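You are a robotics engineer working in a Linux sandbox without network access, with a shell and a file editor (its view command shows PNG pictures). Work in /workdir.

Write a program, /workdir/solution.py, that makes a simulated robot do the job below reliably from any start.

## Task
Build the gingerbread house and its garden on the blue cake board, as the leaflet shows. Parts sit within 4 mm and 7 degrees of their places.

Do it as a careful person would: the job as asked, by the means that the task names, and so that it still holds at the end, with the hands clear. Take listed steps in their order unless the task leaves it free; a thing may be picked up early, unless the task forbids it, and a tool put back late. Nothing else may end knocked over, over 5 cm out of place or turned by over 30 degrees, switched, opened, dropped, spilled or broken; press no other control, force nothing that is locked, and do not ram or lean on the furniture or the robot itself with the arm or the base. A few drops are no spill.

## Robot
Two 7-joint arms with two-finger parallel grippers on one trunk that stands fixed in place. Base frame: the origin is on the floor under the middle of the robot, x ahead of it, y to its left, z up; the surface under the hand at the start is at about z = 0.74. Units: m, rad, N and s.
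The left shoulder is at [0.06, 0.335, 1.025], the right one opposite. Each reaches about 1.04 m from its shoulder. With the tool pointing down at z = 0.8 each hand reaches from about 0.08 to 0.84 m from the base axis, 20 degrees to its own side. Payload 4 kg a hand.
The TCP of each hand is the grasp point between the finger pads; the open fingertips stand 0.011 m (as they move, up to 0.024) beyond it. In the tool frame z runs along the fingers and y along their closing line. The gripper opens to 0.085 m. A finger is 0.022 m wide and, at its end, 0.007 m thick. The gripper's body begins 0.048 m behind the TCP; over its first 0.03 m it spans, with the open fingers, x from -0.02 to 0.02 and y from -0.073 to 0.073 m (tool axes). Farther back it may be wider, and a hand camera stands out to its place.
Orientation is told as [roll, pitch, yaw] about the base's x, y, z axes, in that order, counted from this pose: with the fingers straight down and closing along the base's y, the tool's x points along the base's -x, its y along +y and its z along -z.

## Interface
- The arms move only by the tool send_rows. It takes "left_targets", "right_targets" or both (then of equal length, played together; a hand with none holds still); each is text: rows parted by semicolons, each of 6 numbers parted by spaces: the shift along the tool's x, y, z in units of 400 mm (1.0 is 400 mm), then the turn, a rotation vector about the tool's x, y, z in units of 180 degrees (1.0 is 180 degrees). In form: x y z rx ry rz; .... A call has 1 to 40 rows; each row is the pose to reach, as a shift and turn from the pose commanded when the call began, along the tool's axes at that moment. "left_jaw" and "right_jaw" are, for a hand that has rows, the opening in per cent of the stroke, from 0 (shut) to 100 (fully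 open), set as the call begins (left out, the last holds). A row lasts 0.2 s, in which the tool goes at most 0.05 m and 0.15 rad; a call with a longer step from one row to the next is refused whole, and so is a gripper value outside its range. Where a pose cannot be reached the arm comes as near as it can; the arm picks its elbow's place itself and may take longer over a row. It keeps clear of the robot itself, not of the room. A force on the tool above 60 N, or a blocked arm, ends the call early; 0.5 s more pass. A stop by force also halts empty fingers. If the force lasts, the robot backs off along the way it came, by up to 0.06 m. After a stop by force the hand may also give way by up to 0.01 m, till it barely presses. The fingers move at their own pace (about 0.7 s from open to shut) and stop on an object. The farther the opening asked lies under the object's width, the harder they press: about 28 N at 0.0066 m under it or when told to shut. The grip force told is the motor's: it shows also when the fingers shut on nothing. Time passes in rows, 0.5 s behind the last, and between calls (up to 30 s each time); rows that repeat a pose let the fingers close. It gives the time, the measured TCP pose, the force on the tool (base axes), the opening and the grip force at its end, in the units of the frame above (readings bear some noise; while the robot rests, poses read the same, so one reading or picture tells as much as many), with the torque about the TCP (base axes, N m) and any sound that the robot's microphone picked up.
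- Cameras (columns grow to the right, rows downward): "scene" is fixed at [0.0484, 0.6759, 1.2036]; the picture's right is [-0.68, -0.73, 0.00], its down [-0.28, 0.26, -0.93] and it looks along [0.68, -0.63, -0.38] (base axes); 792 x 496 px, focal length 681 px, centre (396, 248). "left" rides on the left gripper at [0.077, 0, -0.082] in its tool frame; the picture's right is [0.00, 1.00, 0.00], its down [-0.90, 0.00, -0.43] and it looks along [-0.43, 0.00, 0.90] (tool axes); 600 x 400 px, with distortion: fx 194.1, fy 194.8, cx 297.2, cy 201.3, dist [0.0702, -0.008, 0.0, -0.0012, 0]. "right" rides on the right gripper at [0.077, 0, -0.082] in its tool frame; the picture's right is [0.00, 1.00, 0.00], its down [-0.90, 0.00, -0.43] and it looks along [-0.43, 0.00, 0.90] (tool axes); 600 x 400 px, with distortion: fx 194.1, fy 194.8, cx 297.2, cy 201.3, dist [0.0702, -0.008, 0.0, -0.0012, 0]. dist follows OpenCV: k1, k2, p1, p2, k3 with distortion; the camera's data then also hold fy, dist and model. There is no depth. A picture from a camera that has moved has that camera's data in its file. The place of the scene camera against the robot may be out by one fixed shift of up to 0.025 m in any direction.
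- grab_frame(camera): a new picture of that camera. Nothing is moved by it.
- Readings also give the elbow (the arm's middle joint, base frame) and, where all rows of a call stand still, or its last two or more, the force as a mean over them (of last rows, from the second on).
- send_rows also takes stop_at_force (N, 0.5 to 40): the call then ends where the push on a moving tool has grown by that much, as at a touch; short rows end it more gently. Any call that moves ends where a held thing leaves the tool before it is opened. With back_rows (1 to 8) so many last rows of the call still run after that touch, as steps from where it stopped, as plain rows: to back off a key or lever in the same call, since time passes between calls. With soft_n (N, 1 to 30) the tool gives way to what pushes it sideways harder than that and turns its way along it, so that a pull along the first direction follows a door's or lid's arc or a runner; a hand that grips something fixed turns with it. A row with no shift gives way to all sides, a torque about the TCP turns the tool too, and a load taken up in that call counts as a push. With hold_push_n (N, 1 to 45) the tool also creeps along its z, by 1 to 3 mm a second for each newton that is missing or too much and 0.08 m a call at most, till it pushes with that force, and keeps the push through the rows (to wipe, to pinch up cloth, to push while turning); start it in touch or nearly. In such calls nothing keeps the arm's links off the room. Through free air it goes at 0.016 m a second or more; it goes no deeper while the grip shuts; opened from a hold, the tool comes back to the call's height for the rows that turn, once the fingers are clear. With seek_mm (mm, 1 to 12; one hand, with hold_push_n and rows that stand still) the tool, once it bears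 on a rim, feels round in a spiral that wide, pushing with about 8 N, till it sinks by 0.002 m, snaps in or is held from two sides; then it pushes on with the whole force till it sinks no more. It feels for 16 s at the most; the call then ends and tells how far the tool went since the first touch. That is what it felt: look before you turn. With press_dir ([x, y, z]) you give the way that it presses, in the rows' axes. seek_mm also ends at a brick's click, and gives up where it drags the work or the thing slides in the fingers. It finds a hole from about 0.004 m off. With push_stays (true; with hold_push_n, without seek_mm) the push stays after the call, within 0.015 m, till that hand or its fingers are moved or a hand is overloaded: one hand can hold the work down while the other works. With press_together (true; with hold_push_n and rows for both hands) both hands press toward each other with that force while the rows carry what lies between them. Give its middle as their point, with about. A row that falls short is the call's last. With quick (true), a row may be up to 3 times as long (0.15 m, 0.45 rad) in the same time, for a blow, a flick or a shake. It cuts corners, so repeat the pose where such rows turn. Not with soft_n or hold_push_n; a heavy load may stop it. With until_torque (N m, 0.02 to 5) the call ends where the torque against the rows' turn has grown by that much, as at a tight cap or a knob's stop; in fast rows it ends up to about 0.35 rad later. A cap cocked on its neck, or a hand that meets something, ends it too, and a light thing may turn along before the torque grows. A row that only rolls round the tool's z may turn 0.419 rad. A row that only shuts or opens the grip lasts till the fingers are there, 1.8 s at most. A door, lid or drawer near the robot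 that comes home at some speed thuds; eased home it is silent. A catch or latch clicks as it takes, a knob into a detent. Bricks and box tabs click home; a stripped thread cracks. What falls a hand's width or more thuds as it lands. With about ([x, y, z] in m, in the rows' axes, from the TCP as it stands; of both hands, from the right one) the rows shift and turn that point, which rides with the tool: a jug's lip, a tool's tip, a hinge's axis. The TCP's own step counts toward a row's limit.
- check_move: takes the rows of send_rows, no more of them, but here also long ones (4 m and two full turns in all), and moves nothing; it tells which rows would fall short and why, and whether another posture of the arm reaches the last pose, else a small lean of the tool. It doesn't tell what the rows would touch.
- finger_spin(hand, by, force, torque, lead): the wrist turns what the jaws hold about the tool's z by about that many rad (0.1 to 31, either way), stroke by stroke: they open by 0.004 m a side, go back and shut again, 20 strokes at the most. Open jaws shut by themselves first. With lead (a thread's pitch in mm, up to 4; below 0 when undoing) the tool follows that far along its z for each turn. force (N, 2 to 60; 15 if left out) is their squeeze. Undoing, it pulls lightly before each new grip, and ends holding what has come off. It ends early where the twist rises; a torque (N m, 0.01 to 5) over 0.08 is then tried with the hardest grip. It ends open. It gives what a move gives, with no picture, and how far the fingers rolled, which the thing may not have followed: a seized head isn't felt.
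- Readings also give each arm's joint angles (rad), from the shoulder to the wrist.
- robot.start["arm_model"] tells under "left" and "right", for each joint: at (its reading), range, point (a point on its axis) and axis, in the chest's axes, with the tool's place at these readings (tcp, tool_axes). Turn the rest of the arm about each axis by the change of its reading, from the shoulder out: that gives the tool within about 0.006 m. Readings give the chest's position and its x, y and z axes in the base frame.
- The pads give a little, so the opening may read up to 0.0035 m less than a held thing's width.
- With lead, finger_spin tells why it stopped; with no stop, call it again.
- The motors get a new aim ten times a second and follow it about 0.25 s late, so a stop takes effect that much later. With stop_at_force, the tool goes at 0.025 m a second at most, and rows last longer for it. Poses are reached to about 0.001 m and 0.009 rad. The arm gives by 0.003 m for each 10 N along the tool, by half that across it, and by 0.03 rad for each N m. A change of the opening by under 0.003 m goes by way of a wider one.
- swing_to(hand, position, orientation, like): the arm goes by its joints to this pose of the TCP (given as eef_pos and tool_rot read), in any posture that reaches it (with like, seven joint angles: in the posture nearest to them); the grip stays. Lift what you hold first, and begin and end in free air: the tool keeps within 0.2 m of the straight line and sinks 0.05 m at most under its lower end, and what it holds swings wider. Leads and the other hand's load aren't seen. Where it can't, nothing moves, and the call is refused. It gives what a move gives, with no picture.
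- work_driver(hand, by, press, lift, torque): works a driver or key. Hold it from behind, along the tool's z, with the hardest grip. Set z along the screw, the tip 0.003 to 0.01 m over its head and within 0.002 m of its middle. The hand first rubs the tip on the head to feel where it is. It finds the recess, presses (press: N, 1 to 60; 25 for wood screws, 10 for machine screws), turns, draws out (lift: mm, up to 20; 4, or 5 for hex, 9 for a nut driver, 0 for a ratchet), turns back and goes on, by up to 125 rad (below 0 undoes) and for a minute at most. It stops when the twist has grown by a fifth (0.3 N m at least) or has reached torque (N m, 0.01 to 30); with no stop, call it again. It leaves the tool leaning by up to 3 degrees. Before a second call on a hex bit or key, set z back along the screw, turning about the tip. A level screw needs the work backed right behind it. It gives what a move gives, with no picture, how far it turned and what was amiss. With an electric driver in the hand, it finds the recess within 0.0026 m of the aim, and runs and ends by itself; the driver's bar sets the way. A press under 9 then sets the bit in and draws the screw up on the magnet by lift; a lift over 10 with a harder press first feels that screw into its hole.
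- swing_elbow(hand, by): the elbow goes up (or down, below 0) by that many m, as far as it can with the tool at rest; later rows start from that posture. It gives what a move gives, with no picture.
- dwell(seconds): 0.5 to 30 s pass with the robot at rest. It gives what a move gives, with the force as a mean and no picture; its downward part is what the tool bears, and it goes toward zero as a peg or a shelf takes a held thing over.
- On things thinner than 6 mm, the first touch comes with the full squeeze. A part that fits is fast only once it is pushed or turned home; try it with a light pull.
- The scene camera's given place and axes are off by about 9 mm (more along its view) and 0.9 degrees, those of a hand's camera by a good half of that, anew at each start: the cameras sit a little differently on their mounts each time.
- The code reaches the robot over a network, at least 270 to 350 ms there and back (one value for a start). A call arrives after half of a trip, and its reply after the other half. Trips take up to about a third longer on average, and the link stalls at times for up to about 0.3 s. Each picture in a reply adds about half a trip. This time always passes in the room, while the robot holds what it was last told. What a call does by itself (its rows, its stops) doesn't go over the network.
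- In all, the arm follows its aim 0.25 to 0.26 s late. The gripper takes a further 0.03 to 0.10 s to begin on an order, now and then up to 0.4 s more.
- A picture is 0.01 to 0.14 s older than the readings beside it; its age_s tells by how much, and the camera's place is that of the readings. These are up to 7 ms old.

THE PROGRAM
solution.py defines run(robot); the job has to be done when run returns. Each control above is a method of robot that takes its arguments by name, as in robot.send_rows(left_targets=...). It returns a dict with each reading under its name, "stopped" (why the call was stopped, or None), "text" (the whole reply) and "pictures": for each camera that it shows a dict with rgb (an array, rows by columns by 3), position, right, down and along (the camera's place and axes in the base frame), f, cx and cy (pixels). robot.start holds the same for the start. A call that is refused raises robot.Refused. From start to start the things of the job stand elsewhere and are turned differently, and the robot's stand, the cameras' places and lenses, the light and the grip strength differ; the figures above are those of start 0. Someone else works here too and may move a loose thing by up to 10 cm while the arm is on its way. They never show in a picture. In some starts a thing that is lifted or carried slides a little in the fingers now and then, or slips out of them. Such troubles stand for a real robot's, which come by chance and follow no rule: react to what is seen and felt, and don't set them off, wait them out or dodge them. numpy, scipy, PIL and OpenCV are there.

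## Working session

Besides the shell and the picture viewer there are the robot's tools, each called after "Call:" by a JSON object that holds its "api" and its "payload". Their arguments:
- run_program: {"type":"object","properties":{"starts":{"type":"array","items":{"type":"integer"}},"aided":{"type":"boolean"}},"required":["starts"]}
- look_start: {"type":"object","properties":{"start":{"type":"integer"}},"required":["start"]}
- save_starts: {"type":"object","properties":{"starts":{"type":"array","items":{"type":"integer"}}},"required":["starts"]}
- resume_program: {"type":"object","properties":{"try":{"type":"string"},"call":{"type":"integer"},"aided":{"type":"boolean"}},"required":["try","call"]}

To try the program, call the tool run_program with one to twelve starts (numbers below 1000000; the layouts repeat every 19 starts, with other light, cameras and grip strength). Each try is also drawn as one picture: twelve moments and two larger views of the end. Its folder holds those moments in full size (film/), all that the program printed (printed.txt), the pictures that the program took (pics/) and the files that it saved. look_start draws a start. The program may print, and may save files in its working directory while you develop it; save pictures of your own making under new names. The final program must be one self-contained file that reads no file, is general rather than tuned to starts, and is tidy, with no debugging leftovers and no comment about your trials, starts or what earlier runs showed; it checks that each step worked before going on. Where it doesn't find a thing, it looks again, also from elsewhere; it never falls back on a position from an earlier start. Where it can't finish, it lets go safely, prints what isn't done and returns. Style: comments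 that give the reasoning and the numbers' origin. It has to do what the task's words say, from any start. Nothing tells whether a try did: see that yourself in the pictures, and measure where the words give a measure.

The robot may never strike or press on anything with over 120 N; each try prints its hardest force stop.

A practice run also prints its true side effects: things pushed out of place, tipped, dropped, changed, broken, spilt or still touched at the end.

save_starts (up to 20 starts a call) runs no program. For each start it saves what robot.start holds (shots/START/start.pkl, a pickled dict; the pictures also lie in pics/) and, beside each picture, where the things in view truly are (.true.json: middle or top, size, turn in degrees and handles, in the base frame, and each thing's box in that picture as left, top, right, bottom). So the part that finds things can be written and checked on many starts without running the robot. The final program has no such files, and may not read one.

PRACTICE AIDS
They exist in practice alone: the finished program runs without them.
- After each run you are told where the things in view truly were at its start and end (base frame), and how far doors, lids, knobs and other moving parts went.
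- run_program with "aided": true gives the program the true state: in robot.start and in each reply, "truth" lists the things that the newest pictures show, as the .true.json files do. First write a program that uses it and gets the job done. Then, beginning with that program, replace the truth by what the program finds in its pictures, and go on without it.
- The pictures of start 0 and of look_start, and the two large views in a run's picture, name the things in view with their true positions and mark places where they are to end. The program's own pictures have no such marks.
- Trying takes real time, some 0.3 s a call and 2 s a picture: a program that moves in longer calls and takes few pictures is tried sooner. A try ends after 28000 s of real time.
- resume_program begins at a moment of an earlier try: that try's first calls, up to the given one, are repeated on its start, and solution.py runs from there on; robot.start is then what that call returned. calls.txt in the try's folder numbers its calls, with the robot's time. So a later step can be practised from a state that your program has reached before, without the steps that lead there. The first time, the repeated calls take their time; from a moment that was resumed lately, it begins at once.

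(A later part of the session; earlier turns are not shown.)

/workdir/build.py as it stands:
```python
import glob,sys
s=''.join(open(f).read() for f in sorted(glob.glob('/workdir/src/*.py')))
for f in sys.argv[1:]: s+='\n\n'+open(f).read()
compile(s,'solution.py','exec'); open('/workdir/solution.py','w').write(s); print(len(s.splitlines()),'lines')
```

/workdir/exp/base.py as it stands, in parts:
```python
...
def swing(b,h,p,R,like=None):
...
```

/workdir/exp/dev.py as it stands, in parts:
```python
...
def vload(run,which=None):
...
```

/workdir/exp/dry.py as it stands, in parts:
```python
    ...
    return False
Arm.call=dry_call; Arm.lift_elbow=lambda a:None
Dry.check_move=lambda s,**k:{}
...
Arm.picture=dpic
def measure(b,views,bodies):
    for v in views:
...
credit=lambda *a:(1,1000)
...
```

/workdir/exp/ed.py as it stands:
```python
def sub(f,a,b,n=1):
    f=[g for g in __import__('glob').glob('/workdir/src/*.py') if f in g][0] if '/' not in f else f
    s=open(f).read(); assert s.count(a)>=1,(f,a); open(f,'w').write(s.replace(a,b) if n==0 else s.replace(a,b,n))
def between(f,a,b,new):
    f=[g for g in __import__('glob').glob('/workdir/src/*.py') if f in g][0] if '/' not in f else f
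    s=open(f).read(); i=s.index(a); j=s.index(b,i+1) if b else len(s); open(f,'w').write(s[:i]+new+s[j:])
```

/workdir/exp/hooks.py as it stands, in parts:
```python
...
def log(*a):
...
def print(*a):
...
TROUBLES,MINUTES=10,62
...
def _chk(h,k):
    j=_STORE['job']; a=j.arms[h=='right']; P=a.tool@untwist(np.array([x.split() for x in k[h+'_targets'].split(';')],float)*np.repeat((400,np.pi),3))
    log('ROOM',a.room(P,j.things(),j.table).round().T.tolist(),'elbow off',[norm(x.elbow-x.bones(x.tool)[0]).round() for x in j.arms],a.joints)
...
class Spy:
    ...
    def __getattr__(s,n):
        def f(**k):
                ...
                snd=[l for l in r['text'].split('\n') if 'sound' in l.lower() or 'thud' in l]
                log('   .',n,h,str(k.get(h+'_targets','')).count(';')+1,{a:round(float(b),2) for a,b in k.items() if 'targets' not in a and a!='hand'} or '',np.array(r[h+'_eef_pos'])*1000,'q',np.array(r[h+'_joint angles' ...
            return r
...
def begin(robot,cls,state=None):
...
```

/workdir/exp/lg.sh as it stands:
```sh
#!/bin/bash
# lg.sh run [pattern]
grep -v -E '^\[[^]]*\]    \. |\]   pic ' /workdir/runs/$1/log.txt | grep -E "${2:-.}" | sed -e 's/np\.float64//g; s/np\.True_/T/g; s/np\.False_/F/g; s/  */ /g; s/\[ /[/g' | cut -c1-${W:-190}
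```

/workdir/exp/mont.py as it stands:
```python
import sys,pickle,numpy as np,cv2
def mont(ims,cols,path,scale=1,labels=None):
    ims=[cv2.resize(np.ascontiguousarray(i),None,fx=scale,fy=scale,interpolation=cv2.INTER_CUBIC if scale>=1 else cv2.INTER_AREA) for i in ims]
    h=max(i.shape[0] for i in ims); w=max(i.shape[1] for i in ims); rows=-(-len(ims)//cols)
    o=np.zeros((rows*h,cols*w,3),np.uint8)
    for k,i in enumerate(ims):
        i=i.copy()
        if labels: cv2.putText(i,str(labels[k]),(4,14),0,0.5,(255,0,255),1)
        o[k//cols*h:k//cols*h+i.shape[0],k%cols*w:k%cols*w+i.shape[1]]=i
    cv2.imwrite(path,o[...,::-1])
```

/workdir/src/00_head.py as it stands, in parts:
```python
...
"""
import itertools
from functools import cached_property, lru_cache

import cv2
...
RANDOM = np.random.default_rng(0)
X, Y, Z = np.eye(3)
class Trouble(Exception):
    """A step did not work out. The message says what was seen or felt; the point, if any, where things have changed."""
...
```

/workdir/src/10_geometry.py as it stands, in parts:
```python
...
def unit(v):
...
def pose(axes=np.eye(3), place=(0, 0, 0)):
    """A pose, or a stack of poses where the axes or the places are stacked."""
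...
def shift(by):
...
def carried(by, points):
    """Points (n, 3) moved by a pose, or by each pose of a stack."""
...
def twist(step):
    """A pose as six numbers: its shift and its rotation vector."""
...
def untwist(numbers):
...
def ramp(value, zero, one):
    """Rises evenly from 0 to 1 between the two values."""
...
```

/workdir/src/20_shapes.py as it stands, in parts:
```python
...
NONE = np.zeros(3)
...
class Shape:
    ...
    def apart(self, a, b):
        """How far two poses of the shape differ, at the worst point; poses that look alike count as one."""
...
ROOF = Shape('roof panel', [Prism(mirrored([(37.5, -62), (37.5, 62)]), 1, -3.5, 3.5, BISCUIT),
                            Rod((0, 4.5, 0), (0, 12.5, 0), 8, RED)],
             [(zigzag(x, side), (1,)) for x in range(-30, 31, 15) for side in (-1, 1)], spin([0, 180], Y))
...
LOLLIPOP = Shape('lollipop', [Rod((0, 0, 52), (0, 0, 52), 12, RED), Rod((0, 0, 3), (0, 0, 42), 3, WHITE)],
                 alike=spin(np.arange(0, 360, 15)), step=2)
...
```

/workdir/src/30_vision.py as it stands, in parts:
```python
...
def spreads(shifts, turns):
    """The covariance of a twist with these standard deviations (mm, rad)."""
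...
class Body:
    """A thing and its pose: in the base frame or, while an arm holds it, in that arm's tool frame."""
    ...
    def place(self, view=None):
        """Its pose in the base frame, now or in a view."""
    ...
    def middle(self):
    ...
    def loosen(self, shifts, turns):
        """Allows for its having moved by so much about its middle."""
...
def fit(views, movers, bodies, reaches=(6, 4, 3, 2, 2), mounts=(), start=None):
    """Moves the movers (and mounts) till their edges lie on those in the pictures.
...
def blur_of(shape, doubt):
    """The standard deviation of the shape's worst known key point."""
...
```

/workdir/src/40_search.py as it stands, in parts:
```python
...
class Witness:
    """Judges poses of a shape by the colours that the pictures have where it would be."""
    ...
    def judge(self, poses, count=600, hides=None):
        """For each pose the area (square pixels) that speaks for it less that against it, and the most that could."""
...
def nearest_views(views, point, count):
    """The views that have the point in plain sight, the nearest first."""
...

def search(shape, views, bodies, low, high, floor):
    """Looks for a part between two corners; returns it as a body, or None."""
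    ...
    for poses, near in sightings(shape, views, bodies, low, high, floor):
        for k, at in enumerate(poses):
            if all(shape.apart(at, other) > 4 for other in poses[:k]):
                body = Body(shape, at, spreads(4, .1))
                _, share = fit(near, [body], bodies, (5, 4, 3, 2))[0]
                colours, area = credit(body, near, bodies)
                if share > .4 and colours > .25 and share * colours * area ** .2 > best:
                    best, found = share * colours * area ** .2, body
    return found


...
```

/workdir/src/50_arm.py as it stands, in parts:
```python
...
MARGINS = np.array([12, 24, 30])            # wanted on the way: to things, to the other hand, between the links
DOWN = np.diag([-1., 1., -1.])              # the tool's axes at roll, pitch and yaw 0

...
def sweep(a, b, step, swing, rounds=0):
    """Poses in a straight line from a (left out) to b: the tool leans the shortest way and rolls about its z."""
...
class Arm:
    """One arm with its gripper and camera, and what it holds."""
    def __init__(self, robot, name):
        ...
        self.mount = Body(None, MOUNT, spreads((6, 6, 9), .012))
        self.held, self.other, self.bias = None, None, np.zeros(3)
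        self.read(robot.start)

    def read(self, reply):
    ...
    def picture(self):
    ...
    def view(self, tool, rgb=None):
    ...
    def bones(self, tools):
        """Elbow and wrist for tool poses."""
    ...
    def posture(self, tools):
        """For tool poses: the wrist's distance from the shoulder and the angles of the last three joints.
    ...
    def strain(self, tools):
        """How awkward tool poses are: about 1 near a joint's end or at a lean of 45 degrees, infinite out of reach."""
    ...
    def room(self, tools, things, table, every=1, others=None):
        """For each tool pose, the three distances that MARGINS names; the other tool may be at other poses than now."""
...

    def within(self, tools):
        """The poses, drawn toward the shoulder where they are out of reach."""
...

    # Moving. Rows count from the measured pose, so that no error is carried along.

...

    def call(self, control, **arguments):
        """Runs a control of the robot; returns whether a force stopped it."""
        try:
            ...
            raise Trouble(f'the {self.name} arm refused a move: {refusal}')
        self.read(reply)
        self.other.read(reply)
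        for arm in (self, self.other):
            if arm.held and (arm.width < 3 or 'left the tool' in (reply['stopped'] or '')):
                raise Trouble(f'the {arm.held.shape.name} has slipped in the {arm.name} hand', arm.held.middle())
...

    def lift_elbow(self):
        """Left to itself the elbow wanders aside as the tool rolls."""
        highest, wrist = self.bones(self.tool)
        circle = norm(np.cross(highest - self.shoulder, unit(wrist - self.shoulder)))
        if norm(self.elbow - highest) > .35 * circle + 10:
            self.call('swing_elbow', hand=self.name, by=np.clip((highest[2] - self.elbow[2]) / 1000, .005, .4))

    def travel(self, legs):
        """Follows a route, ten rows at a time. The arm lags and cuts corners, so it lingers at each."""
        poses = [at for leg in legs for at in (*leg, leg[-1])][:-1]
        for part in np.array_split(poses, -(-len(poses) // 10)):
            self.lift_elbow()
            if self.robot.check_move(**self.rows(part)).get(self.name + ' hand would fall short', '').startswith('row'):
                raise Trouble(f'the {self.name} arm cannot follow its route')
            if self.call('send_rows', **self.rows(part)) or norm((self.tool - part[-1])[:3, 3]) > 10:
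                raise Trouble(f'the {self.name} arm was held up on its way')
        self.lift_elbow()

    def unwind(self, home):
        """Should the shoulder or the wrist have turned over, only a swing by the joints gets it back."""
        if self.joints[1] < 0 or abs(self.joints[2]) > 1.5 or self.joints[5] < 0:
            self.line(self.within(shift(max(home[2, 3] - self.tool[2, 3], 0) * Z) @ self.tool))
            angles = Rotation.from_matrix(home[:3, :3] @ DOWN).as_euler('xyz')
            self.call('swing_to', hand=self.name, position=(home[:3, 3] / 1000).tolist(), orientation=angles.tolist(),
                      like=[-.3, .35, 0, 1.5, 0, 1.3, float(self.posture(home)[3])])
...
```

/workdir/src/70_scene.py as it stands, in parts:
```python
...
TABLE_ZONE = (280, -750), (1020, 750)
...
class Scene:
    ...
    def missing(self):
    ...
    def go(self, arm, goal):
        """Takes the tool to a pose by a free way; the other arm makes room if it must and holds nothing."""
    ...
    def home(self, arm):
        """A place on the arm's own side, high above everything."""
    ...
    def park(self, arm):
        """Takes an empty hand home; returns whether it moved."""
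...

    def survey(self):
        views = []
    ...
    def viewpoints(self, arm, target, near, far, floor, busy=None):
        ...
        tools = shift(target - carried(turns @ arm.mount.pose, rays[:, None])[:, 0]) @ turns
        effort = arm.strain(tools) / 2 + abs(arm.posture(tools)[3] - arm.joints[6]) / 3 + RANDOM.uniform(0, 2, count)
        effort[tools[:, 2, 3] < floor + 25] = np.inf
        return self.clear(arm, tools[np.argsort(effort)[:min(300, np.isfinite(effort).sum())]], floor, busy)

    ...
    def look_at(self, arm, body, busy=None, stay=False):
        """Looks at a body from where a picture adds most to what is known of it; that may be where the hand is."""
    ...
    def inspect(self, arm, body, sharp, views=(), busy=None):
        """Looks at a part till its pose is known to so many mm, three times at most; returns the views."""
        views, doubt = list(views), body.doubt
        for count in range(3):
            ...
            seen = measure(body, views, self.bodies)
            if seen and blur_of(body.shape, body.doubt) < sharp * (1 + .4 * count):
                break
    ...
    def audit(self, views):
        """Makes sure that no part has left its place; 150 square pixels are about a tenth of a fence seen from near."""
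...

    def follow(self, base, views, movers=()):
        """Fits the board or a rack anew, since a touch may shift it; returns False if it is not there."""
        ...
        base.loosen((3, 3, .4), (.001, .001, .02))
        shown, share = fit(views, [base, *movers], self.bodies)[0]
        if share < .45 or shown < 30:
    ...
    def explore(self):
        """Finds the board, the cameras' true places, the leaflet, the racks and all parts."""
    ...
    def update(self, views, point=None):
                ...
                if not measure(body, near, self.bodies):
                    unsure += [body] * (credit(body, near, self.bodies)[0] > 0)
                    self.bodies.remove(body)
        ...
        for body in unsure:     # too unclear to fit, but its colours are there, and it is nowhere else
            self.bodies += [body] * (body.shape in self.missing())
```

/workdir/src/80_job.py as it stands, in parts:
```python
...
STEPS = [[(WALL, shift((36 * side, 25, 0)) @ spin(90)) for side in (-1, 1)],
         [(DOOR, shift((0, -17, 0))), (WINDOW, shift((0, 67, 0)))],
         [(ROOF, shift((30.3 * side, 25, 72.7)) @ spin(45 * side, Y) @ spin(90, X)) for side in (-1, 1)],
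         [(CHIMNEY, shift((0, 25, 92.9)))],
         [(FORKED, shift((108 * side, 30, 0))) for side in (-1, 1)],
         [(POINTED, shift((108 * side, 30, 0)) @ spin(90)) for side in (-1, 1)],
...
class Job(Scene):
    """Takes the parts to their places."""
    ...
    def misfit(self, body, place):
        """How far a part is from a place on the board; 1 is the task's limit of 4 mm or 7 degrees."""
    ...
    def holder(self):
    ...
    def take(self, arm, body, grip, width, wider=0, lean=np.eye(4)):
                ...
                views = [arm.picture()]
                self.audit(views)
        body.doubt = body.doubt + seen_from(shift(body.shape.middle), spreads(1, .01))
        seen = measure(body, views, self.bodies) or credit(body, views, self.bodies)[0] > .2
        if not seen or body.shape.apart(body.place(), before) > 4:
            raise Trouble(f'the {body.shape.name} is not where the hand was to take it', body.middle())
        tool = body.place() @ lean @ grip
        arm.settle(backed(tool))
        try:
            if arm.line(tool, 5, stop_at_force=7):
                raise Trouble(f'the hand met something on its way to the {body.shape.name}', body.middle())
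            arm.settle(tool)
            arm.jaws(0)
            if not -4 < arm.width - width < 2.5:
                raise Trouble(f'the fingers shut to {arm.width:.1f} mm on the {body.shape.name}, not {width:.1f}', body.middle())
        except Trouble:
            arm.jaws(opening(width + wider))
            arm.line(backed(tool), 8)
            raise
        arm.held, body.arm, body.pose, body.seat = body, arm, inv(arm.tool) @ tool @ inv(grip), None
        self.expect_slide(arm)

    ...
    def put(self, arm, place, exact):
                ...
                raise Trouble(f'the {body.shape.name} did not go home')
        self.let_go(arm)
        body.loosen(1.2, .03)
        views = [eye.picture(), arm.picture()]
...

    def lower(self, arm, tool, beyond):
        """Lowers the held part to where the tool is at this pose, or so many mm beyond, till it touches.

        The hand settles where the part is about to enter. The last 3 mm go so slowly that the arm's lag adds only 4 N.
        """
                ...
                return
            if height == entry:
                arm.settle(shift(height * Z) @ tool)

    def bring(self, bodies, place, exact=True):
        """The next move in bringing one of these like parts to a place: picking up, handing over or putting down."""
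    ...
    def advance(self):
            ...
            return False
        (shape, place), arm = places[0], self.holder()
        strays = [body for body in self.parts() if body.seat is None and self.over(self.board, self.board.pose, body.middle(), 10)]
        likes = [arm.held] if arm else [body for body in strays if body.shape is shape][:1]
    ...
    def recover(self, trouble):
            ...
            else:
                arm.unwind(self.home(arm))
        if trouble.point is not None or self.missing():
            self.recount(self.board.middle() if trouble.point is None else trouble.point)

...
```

```bash
cd /workdir && export OMP_NUM_THREADS=1 OPENBLAS_NUM_THREADS=1 && python - <<'E'
exec(open('exp/ed.py').read())
# --- aim filter
sub('50_a',"        self.held, self.other, self.bias = None, None, np.zeros(3)\n",
"""        self.held, self.other, self.bias = None, None, NONE
        self.slack, self.unsure = NONE, SCATTER ** 2    # from the tool to the commanded place, and its variance
""")
sub('50_a',"DOWN = np.diag","SCATTER = .55                               # each move ends so far from the commanded place, at random\nDOWN = np.diag")
between('50_a',"    # Moving. Rows count","    def call(","""    # Moving. Rows count from the commanded pose, which the robot does not tell.

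    @property
    def aim(self):
        return shift(self.slack) @ self.tool

    def rows(self, poses):
        numbers = twist(inv(self.aim) @ np.array(poses)) / np.repeat((400, np.pi), 3)
        return {self.name + '_targets': ';'.join(' '.join(f'{n:.6f}' for n in row) for row in numbers)}

    def send(self, poses, **options):
        \"\"\"Moves through the poses; returns whether a force stopped it. A Kalman filter keeps track of the commanded place.\"\"\"
        way = norm((poses[-1] - self.aim)[:3, 3])
        unsure = self.unsure + (way / 150) ** 2 + .01
        stopped = self.call('send_rows', **self.rows(poses), **options)
        miss = (poses[-1] - self.tool)[:3, 3]
        if not stopped and norm(miss) < 4:
            kept = SCATTER ** 2 / (SCATTER ** 2 + unsure) if way > .01 else 1
            self.slack, self.unsure = kept * miss, kept * unsure
        return stopped

""")
sub('50_a',"        self.read(reply)\n        self.other.read(reply)\n","        self.read(reply)\n        self.other.read(reply)\n        self.slack, self.unsure = NONE, SCATTER ** 2\n")
between('50_a',"    def lift_elbow(","    def unwind(","""    def lift_elbow(self):
        \"\"\"Left to itself the elbow wanders aside as the tool rolls; a nearly straight wrist bears little of that.\"\"\"
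        highest, wrist = self.bones(self.tool)
        circle = norm(np.cross(highest - self.shoulder, unit(wrist - self.shoulder)))
        if norm(self.elbow - highest) > min(.35, self.posture(self.tool)[2] / 3) * circle + 10:
            self.call('swing_elbow', hand=self.name, by=np.clip((highest[2] - self.elbow[2]) / 1000, .005, .4))

    def travel(self, legs):
        \"\"\"Follows a route, a few rows at a time. The arm lags and cuts corners, so it lingers at each.\"\"\"
        poses = np.array([at for leg in legs for at in (*leg, leg[-1])][:-1])
        loads = np.cumsum(np.where(self.posture(poses)[2] < .7, 1 / 5, 1 / 11))
        for part in np.split(poses, np.searchsorted(loads, np.linspace(0, loads[-1], int(loads[-1]) + 2)[1:-1])):
            self.lift_elbow()
            if self.robot.check_move(**self.rows(part)).get(self.name + ' hand would fall short', '').startswith('row'):
                raise Trouble(f'the {self.name} arm cannot follow its route')
            if self.send(part) or norm((self.tool - part[-1])[:3, 3]) > 10:
                raise Trouble(f'the {self.name} arm was held up on its way')
        self.lift_elbow()

    def wound(self):
        \"\"\"Whether the shoulder or the wrist has turned over, so that the plans no longer hold.\"\"\"
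        return self.joints[1] < 0 or abs(self.joints[2]) > 1.5 or self.joints[5] < -.1

""")
between('50_a',"    def unwind(",None,"""    def swing(self, home):
        \"\"\"Rises to the height of a pose in free air and swings there by the joints, into the usual posture.\"\"\"
        self.line(self.within(shift(max(home[2, 3] - self.tool[2, 3], 0) * Z) @ self.tool))
        angles = Rotation.from_matrix(home[:3, :3] @ DOWN).as_euler('xyz')
        self.call('swing_to', hand=self.name, position=(home[:3, 3] / 1000).tolist(), orientation=angles.tolist(),
                  like=[-.3, .35, 0, 1.5, 0, 1.3, float(self.posture(home)[3])])

    def line(self, goal, step=15, **options):
        \"\"\"Goes straight to the goal, so many mm a row; returns whether a force stopped it.\"\"\"
        poses = sweep(self.aim, goal, step, .1)
        return any(self.send(part, **options) for part in np.array_split(poses, -(-len(poses) // 40)))

    def settle(self, goal):
        \"\"\"Each further move tells more of the commanded place, and may end nearer the goal.\"\"\"
        for _ in range(3):
            error = twist(inv(self.tool) @ goal)
            if norm(error[:3]) + 100 * norm(error[3:]) > 1 and self.line(goal, 8):
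                raise Trouble(f'the {self.name} hand met something')

    def jaws(self, width):
        if not width or abs(width - self.width) > 1.5:
            self.send([self.aim], **{self.name + '_jaw': min(width / .85, 100)})
""")
sub('70_s',"        effort = arm.strain(tools) / 2 + abs(arm.posture(tools)[3] - arm.joints[6]) / 3 + RANDOM.uniform(0, 2, count)\n        effort[tools[:, 2, 3] < floor + 25] = np.inf\n",
"""        _, _, bend, roll = arm.posture(tools)
        effort = arm.strain(tools) / 2 + abs(roll - arm.joints[6]) / 3 + ramp(bend, .8, .5) + RANDOM.uniform(0, 2, count)
        effort[(tools[:, 2, 3] < floor + 25) | (bend < .45)] = np.inf
""")
sub('70_s',"    def survey(self):","""    def unwind(self):
        \"\"\"Gets both arms back into the posture that all plans are made for.\"\"\"
        for arm in self.arms:
            if arm.wound():
                with suppress(Trouble):
                    self.park(arm.other)
                    self.park(arm)
                arm.swing(self.home(arm))

    def survey(self):""")
sub('00_h',"import itertools\n","import itertools\nfrom contextlib import suppress\n")
sub('80_j',"            else:\n                arm.unwind(self.home(arm))\n","        self.unwind()\n")
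sub('80_j',"        (shape, place), arm = places[0], self.holder()\n","        self.unwind()\n        (shape, place), arm = places[0], self.holder()\n")
sub('70_s',"unsure += [body] * (credit(body, near, self.bodies)[0] > 0)","unsure += [body] if credit(body, near, self.bodies)[0] > 0 else []")
sub('70_s',"            self.bodies += [body] * (body.shape in self.missing())","            self.bodies += [body] if body.shape in self.missing() else []")
# --- measure with prior and hint
between('40_s',"def measure(","def search(",'''def measure(body, views, bodies, hint=None):
    """Fits a body to the pictures, near where it is thought to be; returns whether they bear it out.

    The fit is tried with a short and a long reach for the edges, from the hinted pose and, unless
    most edges are found, from those of many likely poses that agree best with the colours.
    An unlikely result must be up to a third better than a likely one.
    """
    known, best, result = (body.pose, body.doubt), (0, 0), None

    def starts():
        yield known[0], (2, 2, 2)
        yield (known[0], (6, 4, 3, 2, 2)) if hint is None else (hint, (3, 2, 2))
        if best[1] < .65:
            steps = RANDOM.multivariate_normal(np.zeros(6), known[1], 3000) * RANDOM.choice((1, 2, 5), (3000, 1))
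            poses = known[0] @ untwist(steps)
            witness = Witness(body.shape, views, [other for other in bodies if other is not body], body.arm)
            for at in poses[np.argsort(-witness.judge(poses, 100)[0])[:4]]:
                yield at, (5, 3, 2, 2)

    for start, reaches in starts():
        body.pose, body.doubt = known
        shown, share = fit(views, [body], bodies, reaches, start=start)[0]
        colours, moved = credit(body, views, bodies)[0], twist(inv(known[0]) @ body.pose)
        worth = share * (1 + min(colours, 1)) * (1 - ramp(np.sqrt(moved @ inv(known[1]) @ moved), 1.5, 4.5) / 4)
        if shown > 12 and share > .4 and colours > .1 and worth > 1.03 * best[0]:
            best, result = (worth, share), (body.pose, body.doubt)
    body.pose, body.doubt = result or known
    return result is not None


''')
sub('40_s',"""        for k, at in enumerate(poses):
            if all(shape.apart(at, other) > 4 for other in poses[:k]):
                body = Body(shape, at, spreads(4, .1))
                _, share = fit(near, [body], bodies, (5, 4, 3, 2))[0]
                colours, area = credit(body, near, bodies)
                if share > .4 and colours > .25 and share * colours * area ** .2 > best:
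                    best, found = share * colours * area ** .2, body
""","""        poses = [at for k, at in enumerate(poses) if all(shape.apart(at, other) > 4 for other in poses[:k])]
        # Half a turn leaves a roof panel as it was, but swaps the zigs and zags of its icing.
        for at in poses + [at @ ROOF.alike[1] for at in poses if shape is ROOF]:
            body = Body(shape, at, spreads(4, .1))
            _, share = fit(near, [body], bodies, (5, 4, 3, 2))[0]
            colours, area = credit(body, near, bodies)
            if share > .4 and colours > .25 and share * colours * area ** .2 > best:
                best, found = share * colours * area ** .2, body
""")
between('70_s',"        views, doubt = list(views), body.doubt","            if seen and blur_of","""        views, known = list(views), (body.pose, body.doubt)
        for count in range(3):
            views.append(self.look_at(arm, body, busy, stay=not any(view.arm is arm for view in views)))
            hint, (body.pose, body.doubt) = body.pose if count else None, known
            seen = measure(body, views, self.bodies, hint)
""")
E
python - <<'E'
import re
s=open('/workdir/exp/hooks.py').read()
s=s.replace("{a:round(float(b),2) for a,b in k.items()","{a:np.round(b,2).tolist() for a,b in k.items()")
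s=s.replace("P=a.tool@untwist","P=a.aim@untwist")
open('/workdir/exp/hooks.py','w').write(s)
s=open('/workdir/exp/dry.py').read()
s=s.replace("def measure(b,views,bodies):","def measure(b,views,bodies,hint=None):").replace("Arm.call=dry_call;","Arm.wound=lambda a:False; Arm.call=dry_call;")
open('/workdir/exp/dry.py','w').write(s)
E
cat > exp/s10.py <<'E'
exec(open('exp/dev.py').read())
A,V=vload('011_start0',range(23)); B=V[22].bodies; del V[22]; V=list(V.values())
R=[b for b in B if b.shape is ROOF]; B=[b for b in B if b.shape is not ROOF]
for k in range(2):
    b=search(ROOF,V,B,(*TABLE_ZONE[0],744),(*TABLE_ZONE[1],790),740); B.append(b); near=nearest_views(V,b.middle(),5)
    print(b.middle(),b.pose[:3,0],'was',[(r.middle(),r.pose[:3,0]) for r in R if norm(r.middle()-b.middle())<30])
    for tw in ROOF.alike:
        c=Body(ROOF,b.pose@tw,spreads(4,.1)); print('   ',fit(near,[c],B[:-1],(5,4,3,2)),credit(c,near,B[:-1]),c.middle())
A,V=vload('011_start1',(194,195,196,197,198)); B=V[194].bodies; b=[x for x in B if x.arm][0]
a=b.arm; a.width=24; a.held=b; Job.expect_slide(None,a); known=b.pose,b.doubt
hint=None
for ns in ((194,195),(194,195,196)):
    b.pose,b.doubt=known; r=measure(b,[V[n] for n in ns],B,hint); hint=b.pose
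    print(ns,r,carried(b.place(V[194]),b.shape.middle[None]),'blur',blur_of(b.shape,b.doubt),b.place(V[194])[:3,2])
E
python exp/s10.py
```

```text
[ 710.58 -384.32  769.13] [0.93 0.32 0.16] was [(array([ 710.59, -384.32,  769.15]), array([0.93, 0.32, 0.16]))]
    [(np.float64(1565.0), np.float64(0.8408945686900958))] (np.float64(0.8811921428527673), np.float64(10579.683495166006)) [ 710.58 -384.32  769.16]
    [(np.float64(1570.0), np.float64(0.40191082802547773))] (np.float64(0.8412255496208206), np.float64(10341.198912811147)) [ 711.61 -388.28  767.97]
[ 779.21 -235.15  770.07] [ 0.23  0.97 -0.  ] was [(array([ 779.84, -235.8 ,  769.6 ]), array([-0.23, -0.97, -0.01]))]
    [(np.float64(1426.0), np.float64(0.8828892005610098))] (np.float64(0.8304500106904078), np.float64(8242.446529568599)) [ 779.21 -235.16  770.06]
    [(np.float64(1421.0), np.float64(0.48416608022519353))] (np.float64(0.7979049170192601), np.float64(8283.827056631913)) [ 777.95 -235.09  769.74]
(194, 195) True [[613.93  33.01 824.43]] blur 0.7370327651354885 [ 0.   -0.05  1.  ]
(194, 195, 196) True [[614.03  33.06 824.4 ]] blur 0.5835833205200337 [-0.01 -0.04  1.  ]
```

```bash
cd /workdir && export OMP_NUM_THREADS=1 OPENBLAS_NUM_THREADS=1 && python - <<'E'
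exec(open('exp/ed.py').read())
sub('80_j',"""            if arm.line(tool, 5, stop_at_force=7):
                raise Trouble(f'the hand met something on its way to the {body.shape.name}', body.middle())
            arm.settle(tool)
""","""            if not arm.line(tool, 5, stop_at_force=7):
                arm.settle(tool)
            elif norm((arm.tool - tool)[:3, 3]) < 2.5:      # a fingertip is on the table
                arm.line(shift(1.5 * Z) @ arm.tool)
            else:
                raise Trouble(f'the hand met something on its way to the {body.shape.name}', body.middle())
""")
sub('80_j',"        arm.held, body.arm, body.pose, body.seat = body, arm, inv(arm.tool) @ tool @ inv(grip), None\n",
"""        off = (inv(arm.tool) @ tool)[:3, 3] * (1, 0, 1)     # the fingers centre the part between them
        arm.held, body.arm, body.pose, body.seat = body, arm, shift(off) @ inv(grip), None
""")
between('80_j',"            self.audit(views)\n            self.expect_slide(arm)\n","        self.let_go(arm)\n        body.loosen(1.2","""            self.audit(views)
            if not self.follow(self.board, views):
                raise Trouble('the cake board is not where it was', self.board.middle())
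            # Fitted together, part and board share what is left of the cameras' errors.
            self.expect_slide(arm)
            self.board.loosen((3, 3, .4), (.001, .001, .02))
            fit(views, [self.board, body], self.bodies, (2, 2, 2))
        busy = above, tool, _ = stops()
        if norm(twist(inv(arm.tool) @ above)[3:]) > .3 or np.any(eye.room(eye.tool[None], [], self.table, 1, busy) < MARGINS / 2):
            return      # it has turned so far in the fingers that the hands must come anew
        arm.settle(above)
        self.lower(arm, tool, 1.5 if exact else 40)
        try:
            if exact:
                self.confirm(arm, place, busy)
        except Trouble:
            arm.line(above, 4)
            raise
""")
sub('80_j',"    def lower(self,",'''    def confirm(self, arm, place, busy):
        """Makes sure that the part in the hand has gone home, and has not just turned in the fingers."""
        body, eye = arm.held, arm.other
        self.expect_slide(arm)
        known, views = (body.pose, body.doubt), [eye.picture(), arm.picture()]
        self.follow(self.board, views)
        if not measure(body, views, self.bodies) or blur_of(body.shape, body.doubt) > 2:
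            body.pose, body.doubt = known
            self.inspect(eye, body, 1.4, views, busy)
        if self.misfit(body, place) > .75 or blur_of(body.shape, body.doubt) > 2.5 + self.failures:
            raise Trouble(f'the {body.shape.name} did not go home')

    def lower(self,''')
sub('80_j',"""        The hand settles where the part is about to enter. The last 3 mm go so slowly that the arm's lag adds only 4 N.""",
"""        The last 3 mm go so slowly that the arm's lag adds only 4 N.""")
sub('80_j',"""                return
            if height == entry:
                arm.settle(shift(height * Z) @ tool)
""","""                return
""")
sub('70_s',"    def follow(self, base, views, movers=()):","    def follow(self, base, views):")
sub('70_s',"fit(views, [base, *movers], self.bodies)[0]","fit(views, [base], self.bodies)[0]")
E
cat > exp/m2.py <<'E'
def run(robot,state=None):
    j=begin(robot,Job); global MINUTES; MINUTES=27
    try:
        j.explore(); place=STEPS[6][0][1]
        for _ in range(6):
            L=[b for b in j.bodies if b.shape is LOLLIPOP]
            try:
                j.bring([j.holder().held] if j.holder() else L,place)
            except Trouble as e: log('T',e)
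            b=min(L,key=lambda b:j.misfit(b,place))
            if not j.holder() and j.misfit(b,place)<2: break
        for _ in range(3):
            try: j.pick([b],j.board.pose@place@LOLLIPOP.alike); break
            except Trouble as e: log('T',e)
        arm=j.holder(); eye=arm.other
        goals=lambda:j.board.pose@place@LOLLIPOP.alike
        def target():
            T=goals()@inv(b.pose); return T[np.argmin(norm(twist(inv(arm.tool)@T)[:,3:],axis=1))]
        T=target(); busy=np.array([shift(25*Z)@T,T]); j.go(arm,busy[0]); j.inspect(eye,b,.7,[arm.picture()],busy)
        k=int(RANDOM.integers(5))
        for n in range(99):
            j.expect_slide(arm); V=[arm.picture(),eye.picture()]; measure(b,V,j.bodies); j.expect_slide(arm); j.board.loosen((3,3,.4),(.001,.001,.02)); fit(V,[j.board,b],j.bodies,(2,2,2))
            T=target(); arm.settle(shift(20*Z)@T); j.lower(arm,T,1.5)
            off=(inv(T)@arm.tool); off=(arm.tool-T)[:3,3]
            if off[2]>4: log('MISSED',off); arm.line(shift(20*Z)@T,4); continue
            k=(k+1)%5; w=arm.width; grip=inv(b.pose); arm.held=None; b.arm,b.pose=None,b.place()
            if k in(3,4): arm.line(shift(1.5*Z)@arm.aim)
            if k in(1,4): arm.send([arm.aim],**{arm.name+'_jaw':(w+3.3)/.85})
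            if k==2: arm.send([arm.aim],**{arm.name+'_jaw':(w-.3)/.85})
            w2=arm.width
            arm.jaws(44); robot.dwell(seconds=.5)
            V=[arm.picture(),eye.picture()]; b.loosen(2,.08); measure(b,V,j.bodies)
            t=min([t for t in _STORE['truth'] if 'lolli' in t['name']],key=lambda t:norm(np.array(t['centre'])*1000-b.middle()))
            y=unit(arm.tool[:3,1]*(1,1,0)); x=np.cross(y,Z)
            log('TRIAL',k,'tilt',t['tilt'],'off',np.array([off@x,off@y,off[2]]),'lean',np.degrees([b.pose[:3,2]@x,b.pose[:3,2]@y]),'w %.1f %.1f'%(w,w2),'tool z %.2f y %.2f'%(arm.tool[2,2],arm.tool[2,1]))
            if t['tilt']>30: break
            ball=carried(b.pose,52*Z[None])[0]; G=shift(ball-carried(inv(grip),52*Z[None])[0]@T[:3,:3].T-T[:3,3])@T
            arm.settle(G); arm.jaws(0); arm.held=b; b.arm=arm; b.pose=inv(arm.tool)@b.pose
            T=target(); arm.line(shift(3*Z)@T,3); arm.line(shift(20*Z)@T,5)
    except Exception: log(traceback.format_exc())
E
python build.py exp/hooks.py exp/m2.py
```

```text
2140 lines
```

Call:
{"api": "run_program", "payload": {"starts": [1,3,5,6], "aided": true}}

```text
start 1: the program ran to its end; ended at 584 s after 390 calls; force stops 0; side effects: none; picture: runs/013_start1/film.png
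truly, at the start (base frame, m): blue cake board middle [0.595, 0.117, 0.752], turned 79.0 degrees; gingerbread door gable middle [0.596, 0.387, 0.797], turned -91.0 degrees; gingerbread window gable middle [0.661, 0.386, 0.797], turned -91.0 degrees; gingerbread wall middle [0.466, 0.389, 0.776], turned -91.0 degrees; forked tree half middle [0.467, 0.524, 0.78], turned -91.0 degrees; pointed tree half middle [0.597, 0.522, 0.795], turned -91.0 degrees; gingerbread fence middle [0.508, -0.179, 0.766], turned -81.0 degrees; gingerbread roof panel middle [0.637, -0.161, 0.77], turned -81.0 degrees; lollipop middle [0.56, -0.315, 0.756], turned 45.0 degrees; gingerbread wall middle [0.531, 0.388, 0.776], turned -91.0 degrees; forked tree half middle [0.532, 0.523, 0.78], turned -91.0 degrees; pointed tree half middle [0.662, 0.521, 0.795], turned -91.0 degrees; gingerbread fence middle [0.527, -0.302, 0.766], turned -81.0 degrees; gingerbread roof panel middle [0.732, -0.253, 0.763], turned 106.0 degrees; lollipop middle [0.588, -0.259, 0.76], turned -119.0 degrees; gingerbread gate middle [0.435, -0.164, 0.77], turned -81.0 degrees
truly, at the end (base frame, m): blue cake board middle [0.595, 0.118, 0.752], turned 79.0 degrees; gingerbread door gable middle [0.596, 0.387, 0.797], turned -91.0 degrees; gingerbread window gable middle [0.661, 0.386, 0.797], turned -91.0 degrees; gingerbread wall middle [0.466, 0.389, 0.776], turned -91.0 degrees; forked tree half middle [0.467, 0.524, 0.78], turned -91.0 degrees; pointed tree half middle [0.597, 0.522, 0.795], turned -91.0 degrees; gingerbread fence middle [0.508, -0.179, 0.766], turned -81.0 degrees; gingerbread roof panel middle [0.637, -0.161, 0.77], turned -81.0 degrees; lollipop middle [0.62, 0.046, 0.781], turned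 -101.0 degrees; pointed tree half middle [0.662, 0.521, 0.795], turned -91.0 degrees; gingerbread fence middle [0.527, -0.302, 0.766], turned -81.0 degrees; gingerbread roof panel middle [0.732, -0.253, 0.763], turned 106.0 degrees; lollipop middle [0.588, -0.259, 0.76], turned -119.0 degrees; gingerbread gate middle [0.435, -0.164, 0.77], turned -81.0 degrees; gingerbread chimney middle [0.566, -0.401, 0.753], turned -163.0 degrees; cooling rack middle [0.567, -0.233, 0.751], turned -81.0 degrees

start 3: the program ran to its end; ended at 348 s after 226 calls; force stops 0; side effects: gh lolly1 is still touched; picture: runs/013_start3/film.png
truly, at the start (base frame, m): blue cake board middle [0.521, 0.02, 0.752], turned 175.0 degrees; gingerbread door gable middle [0.587, 0.317, 0.797], turned -73.0 degrees; gingerbread window gable middle [0.649, 0.336, 0.797], turned -73.0 degrees; gingerbread wall middle [0.463, 0.28, 0.776], turned -73.0 degrees; forked tree half middle [0.423, 0.409, 0.78], turned -73.0 degrees; pointed tree half middle [0.548, 0.447, 0.795], turned -73.0 degrees; gingerbread fence middle [0.473, -0.271, 0.766], turned -82.0 degrees; gingerbread roof panel middle [0.613, -0.163, 0.763], turned -103.0 degrees; lollipop middle [0.372, -0.319, 0.752], turned -86.0 degrees; gingerbread wall middle [0.525, 0.299, 0.776], turned -73.0 degrees; forked tree half middle [0.486, 0.428, 0.78], turned -73.0 degrees; pointed tree half middle [0.61, 0.465, 0.795], turned -73.0 degrees; gingerbread fence middle [0.489, -0.393, 0.766], turned -82.0 degrees; gingerbread roof panel middle [0.64, -0.469, 0.764], turned -164.0 degrees; lollipop middle [0.518, -0.351, 0.756], turned 15.0 degrees; gingerbread gate middle [0.4, -0.254, 0.77], turned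 -82.0 degrees
truly, at the end (base frame, m): blue cake board middle [0.521, 0.02, 0.752], turned 175.0 degrees; gingerbread door gable middle [0.587, 0.317, 0.797], turned -73.0 degrees; gingerbread window gable middle [0.649, 0.336, 0.797], turned -73.0 degrees; gingerbread wall middle [0.463, 0.28, 0.776], turned -73.0 degrees; forked tree half middle [0.423, 0.409, 0.78], turned -73.0 degrees; pointed tree half middle [0.548, 0.447, 0.795], turned -73.0 degrees; gingerbread fence middle [0.473, -0.271, 0.766], turned -82.0 degrees; gingerbread roof panel middle [0.613, -0.163, 0.763], turned -103.0 degrees; lollipop middle [0.372, -0.319, 0.752], turned -86.0 degrees; gingerbread wall middle [0.525, 0.299, 0.776], turned -73.0 degrees; forked tree half middle [0.486, 0.428, 0.78], turned -73.0 degrees; pointed tree half middle [0.61, 0.465, 0.795], turned -73.0 degrees; gingerbread fence middle [0.489, -0.393, 0.766], turned -82.0 degrees; gingerbread roof panel middle [0.64, -0.469, 0.764], turned -164.0 degrees; lollipop middle [0.597, 0.027, 0.842], turned 160.0 degrees; gingerbread gate middle [0.4, -0.254, 0.77], turned -82.0 degrees

start 5: the program ran to its end; ended at 334 s after 207 calls; force stops 0; side effects: gh lolly1 is still touched; picture: runs/013_start5/film.png
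truly, at the start (base frame, m): blue cake board middle [0.638, 0.067, 0.752], turned -92.0 degrees; gingerbread door gable middle [0.612, 0.374, 0.797], turned -70.0 degrees; gingerbread window gable middle [0.673, 0.397, 0.797], turned -70.0 degrees; gingerbread wall middle [0.49, 0.33, 0.776], turned -70.0 degrees; forked tree half middle [0.443, 0.456, 0.78], turned -70.0 degrees; pointed tree half middle [0.565, 0.501, 0.795], turned -70.0 degrees; gingerbread fence middle [0.541, -0.173, 0.766], turned -92.0 degrees; gingerbread roof panel middle [0.75, -0.253, 0.762], turned 16.0 degrees; lollipop middle [0.566, -0.448, 0.748], turned 66.0 degrees; gingerbread wall middle [0.551, 0.352, 0.776], turned -70.0 degrees; forked tree half middle [0.504, 0.479, 0.78], turned -70.0 degrees; pointed tree half middle [0.626, 0.523, 0.795], turned -70.0 degrees; gingerbread fence middle [0.536, -0.297, 0.766], turned -92.0 degrees; gingerbread roof panel middle [0.621, -0.321, 0.769], turned 178.0 degrees; lollipop middle [0.423, -0.046, 0.748], turned -101.0 degrees; gingerbread gate middle [0.472, -0.145, 0.77], turned -92.0 degrees
truly, at the end (base frame, m): blue cake board middle [0.638, 0.068, 0.752], turned -92.0 degrees; gingerbread door gable middle [0.612, 0.374, 0.797], turned -70.0 degrees; gingerbread window gable middle [0.673, 0.397, 0.797], turned -70.0 degrees; gingerbread wall middle [0.49, 0.33, 0.776], turned -70.0 degrees; forked tree half middle [0.443, 0.456, 0.78], turned -70.0 degrees; pointed tree half middle [0.565, 0.501, 0.795], turned -70.0 degrees; gingerbread fence middle [0.541, -0.173, 0.766], turned -92.0 degrees; gingerbread roof panel middle [0.75, -0.253, 0.762], turned 16.0 degrees; lollipop middle [0.566, -0.448, 0.748], turned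 66.0 degrees; gingerbread wall middle [0.551, 0.352, 0.776], turned -70.0 degrees; forked tree half middle [0.504, 0.479, 0.78], turned -70.0 degrees; pointed tree half middle [0.626, 0.523, 0.795], turned -70.0 degrees; gingerbread fence middle [0.536, -0.297, 0.766], turned -92.0 degrees; gingerbread roof panel middle [0.621, -0.321, 0.769], turned 178.0 degrees; lollipop middle [0.606, 0.147, 0.81], turned 160.0 degrees; gingerbread gate middle [0.472, -0.145, 0.77], turned -92.0 degrees

start 6: the program ran to its end; ended at 1087 s after 761 calls; force stops 0; side effects: gh lolly0 is still touched; picture: runs/013_start6/film.png
truly, at the start (base frame, m): blue cake board middle [0.565, 0.101, 0.752], turned -4.0 degrees; gingerbread door gable middle [0.586, 0.304, 0.797], turned -91.0 degrees; gingerbread window gable middle [0.651, 0.304, 0.797], turned -91.0 degrees; gingerbread wall middle [0.456, 0.306, 0.776], turned -91.0 degrees; forked tree half middle [0.457, 0.441, 0.78], turned -91.0 degrees; pointed tree half middle [0.587, 0.439, 0.795], turned -91.0 degrees; gingerbread fence middle [0.517, -0.158, 0.766], turned -88.0 degrees; gingerbread roof panel middle [0.662, -0.272, 0.77], turned 88.0 degrees; lollipop middle [0.471, -0.041, 0.748], turned -16.0 degrees; gingerbread wall middle [0.521, 0.305, 0.776], turned -91.0 degrees; forked tree half middle [0.522, 0.44, 0.78], turned -91.0 degrees; pointed tree half middle [0.652, 0.439, 0.795], turned -91.0 degrees; gingerbread fence middle [0.522, -0.281, 0.766], turned -88.0 degrees; gingerbread roof panel middle [0.51, -0.423, 0.752], turned 101.0 degrees; lollipop middle [0.663, -0.083, 0.752], turned -167.0 degrees; gingerbread gate middle [0.446, -0.134, 0.77], turned -88.0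 degrees
truly, at the end (base frame, m): blue cake board middle [0.562, 0.099, 0.752], turned -3.0 degrees; gingerbread door gable middle [0.586, 0.304, 0.797], turned -91.0 degrees; gingerbread window gable middle [0.651, 0.304, 0.797], turned -91.0 degrees; gingerbread wall middle [0.456, 0.306, 0.776], turned -91.0 degrees; forked tree half middle [0.457, 0.441, 0.78], turned -91.0 degrees; pointed tree half middle [0.587, 0.439, 0.795], turned -91.0 degrees; gingerbread fence middle [0.517, -0.158, 0.766], turned -88.0 degrees; gingerbread roof panel middle [0.662, -0.272, 0.77], turned 88.0 degrees; lollipop middle [0.48, 0.069, 0.804], turned -103.0 degrees; gingerbread wall middle [0.521, 0.305, 0.776], turned -91.0 degrees; forked tree half middle [0.522, 0.44, 0.78], turned -91.0 degrees; pointed tree half middle [0.652, 0.439, 0.795], turned -91.0 degrees; gingerbread fence middle [0.522, -0.281, 0.766], turned -88.0 degrees; gingerbread roof panel middle [0.51, -0.423, 0.752], turned 101.0 degrees; lollipop middle [0.663, -0.083, 0.752], turned -167.0 degrees; gingerbread gate middle [0.446, -0.134, 0.77], turned -88.0 degrees
```

```bash
cd /workdir; for s in 1 3 5 6; do echo "== $s"; W=170 exp/lg.sh 013_start$s 'TRIAL|MISSED|\] T |Error|Trouble|SITS|RELEASE' | cut -d' ' -f1,5- ; done
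```

```text
== 1
[184 RELEASE lollipop 0.68 [1.8 1.8 0.9 2.7 -1.8 -1.8]
[188 put SITS lollipop 0.57 [0.4 2. 1. 1.7 -0.5 -1.8] (20.7s)
[224 MISSED [0.71 -0.47 13.18]
[237 TRIAL 3 tilt 0 off [-0.03 0.52 0.52] lean [2.72 -2.86] w 23.3 23.3 tool z -1.00 y -0.05
[255 TRIAL 4 tilt 0 off [-0.46 0.01 0.27] lean [1.13 -1.49] w 23.2 26.5 tool z -1.00 y -0.05
[269 TRIAL 0 tilt 0 off [-0.15 -0.03 -0.03] lean [1.62 -2.35] w 23.2 23.2 tool z -1.00 y -0.07
[286 TRIAL 1 tilt 0 off [0.02 0.17 -0.29] lean [0.56 -0.07] w 23.3 26.5 tool z -0.99 y -0.06
[302 TRIAL 2 tilt 8 off [-0.03 0.45 -0.34] lean [-1.21 -6.34] w 23.2 23.6 tool z -0.99 y -0.08
[318 TRIAL 3 tilt 7 off [0.06 0.16 -0.68] lean [2.32 -4.68] w 22.9 22.9 tool z -0.98 y -0.19
[337 TRIAL 4 tilt 0 off [-0.28 0.12 -0.37] lean [1.03 -0.33] w 22.6 26.3 tool z -0.95 y -0.28
[354 TRIAL 0 tilt 7 off [-0.68 0.73 0.52] lean [5.81 0.48] w 22.4 22.4 tool z -0.95 y -0.29
[368 MISSED [-7.1 0.83 13.4 ]
[381 TRIAL 1 tilt 153 off [3.63 -4.72 1.94] lean [-53.83 9.23] w 22.4 26.0 tool z -0.94 y -0.27
== 3
[204 T the lollipop did not go home
[221 T the right arm cannot follow its route
[224 T the right arm cannot follow its route
[225 T the right arm cannot follow its route
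[225 T no hand can take the lollipop where it lies
[225 T no hand can take the lollipop where it lies
[225 T no hand can take the lollipop where it lies
 arm cannot follow its route')
<run_path>.Trouble: cannot follow its route
== 5
[173 RELEASE lollipop 0.64 [0.6 2.2 -1.1 2. -0.9 -1.1]
[177 put SITS lollipop 0.58 [0.2 2. -1.1 1.8 -0. -1.1] (8.6s)
 arm cannot follow its route')
<run_path>.Trouble: cannot follow its route
== 6
[243 T no hand can take the lollipop where it lies
[243 T no hand can take the lollipop where it lies
[243 T no hand can take the lollipop where it lies
[259 TRIAL 1 tilt 7 off [-0.08 -0.06 -0.4 ] lean [0.31 -5.5 ] w 22.5 25.9 tool z -0.55 y 0.28
[276 TRIAL 2 tilt 0 off [-0.01 -1.03 -0.89] lean [-4.24 1.07] w 23.1 23.1 tool z -0.59 y 0.18
[294 TRIAL 3 tilt 8 off [0.1 -0.2 -1. ] lean [1.41 5.23] w 22.8 22.8 tool z -0.64 y 0.21
[311 TRIAL 4 tilt 0 off [-0.17 -0.68 -0.46] lean [0.9 1.2] w 22.7 26.2 tool z -0.60 y 0.28
[327 TRIAL 0 tilt 0 off [0.31 0.16 -0.86] lean [0.64 1.35] w 22.8 22.8 tool z -0.59 y 0.29
[344 TRIAL 1 tilt 0 off [-0.41 -0.36 -0.82] lean [0.45 1.81] w 23.0 26.0 tool z -0.58 y 0.28
[362 TRIAL 2 tilt 8 off [-0.43 0.14 -0.66] lean [7.38 2.16] w 22.9 23.0 tool z -0.65 y 0.28
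[377 TRIAL 3 tilt 8 off [-0.16 -0.3 -0.58] lean [-1.52 8.73] w 22.9 22.9 tool z -0.55 y 0.32
[396 TRIAL 4 tilt 0 off [-0.29 0.06 -0.33] lean [-0.13 -0.37] w 22.9 25.6 tool z -0.54 y 0.45
[413 TRIAL 0 tilt 0 off [0.58 -0.54 -0.03] lean [0.12 0.41] w 22.6 22.6 tool z -0.55 y 0.42
[431 TRIAL 1 tilt 0 off [0.16 0.48 0.12] lean [-0.79 0.07] w 22.7 25.8 tool z -0.57 y 0.41
[449 TRIAL 2 tilt 0 off [-0.01 -0.59 -0.71] lean [-0.67 -0.61] w 22.5 22.5 tool z -0.58 y 0.40
[467 TRIAL 3 tilt 0 off [-0.08 -0.48 0.08] lean [-1.08 -0.53] w 22.6 22.6 tool z -0.58 y 0.40
[486 TRIAL 4 tilt 0 off [-0.54 0.28 0.24] lean [0.06 -0.07] w 22.5 25.6 tool z -0.57 y 0.38
[503 TRIAL 0 tilt 0 off [0.22 0.2 -0.09] lean [-0.65 -0.24] w 22.1 22.1 tool z -0.59 y 0.37
[521 TRIAL 1 tilt 7 off [-0.1 -0.39 -0.33] lean [5.12 -0.28] w 22.5 25.7 tool z -0.58 y 0.38
[539 TRIAL 2 tilt 8 off [1.07 1.3 0.52] lean [3.68 6.64] w 22.6 22.6 tool z -0.49 y 0.38
[553 MISSED [-3.84 2.74 9.4 ]
[562 MISSED [-2.45 2.35 11.93]
[571 MISSED [-2.52 1.73 9.37]
[580 MISSED [-2.08 2.29 6.91]
[593 TRIAL 3 tilt 6 off [1.41 0.26 0.43] lean [3.89 1. ] w 22.2 22.2 tool z -0.53 y 0.46
[606 MISSED [0.11 -2.42 13.38]
[615 MISSED [0.89 -2.19 5.52]
[629 TRIAL 4 tilt 0 off [0.34 -0.44 -0.47] lean [-0.28 0.06] w 22.3 25.5 tool z -0.45 y 0.42
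[641 TRIAL 0 tilt 0 off [-0.24 -0.32 -0.22] lean [0.28 -1.11] w 22.2 22.2 tool z -0.46 y 0.41
[659 TRIAL 1 tilt 0 off [0.17 0.48 -0.57] lean [0.45 -0.12] w 22.1 25.5 tool z -0.45 y 0.42
[675 TRIAL 2 tilt 0 off [0.31 -0.43 -0.66] lean [0.2 -0.33] w 22.2 22.3 tool z -0.45 y 0.42
[693 TRIAL 3 tilt 0 off [-0.24 0.02 -0.82] lean [0.86 0.14] w 22.1 22.1 tool z -0.45 y 0.44
[710 TRIAL 4 tilt 7 off [1.16 -0.27 -0.9 ] lean [-3.42 7.22] w 22.6 25.6 tool z -0.44 y 0.43
[727 TRIAL 0 tilt 7 off [0.06 -0.2 -0.04] lean [-2.41 -7.47] w 22.6 22.6 tool z -0.44 y 0.54
```

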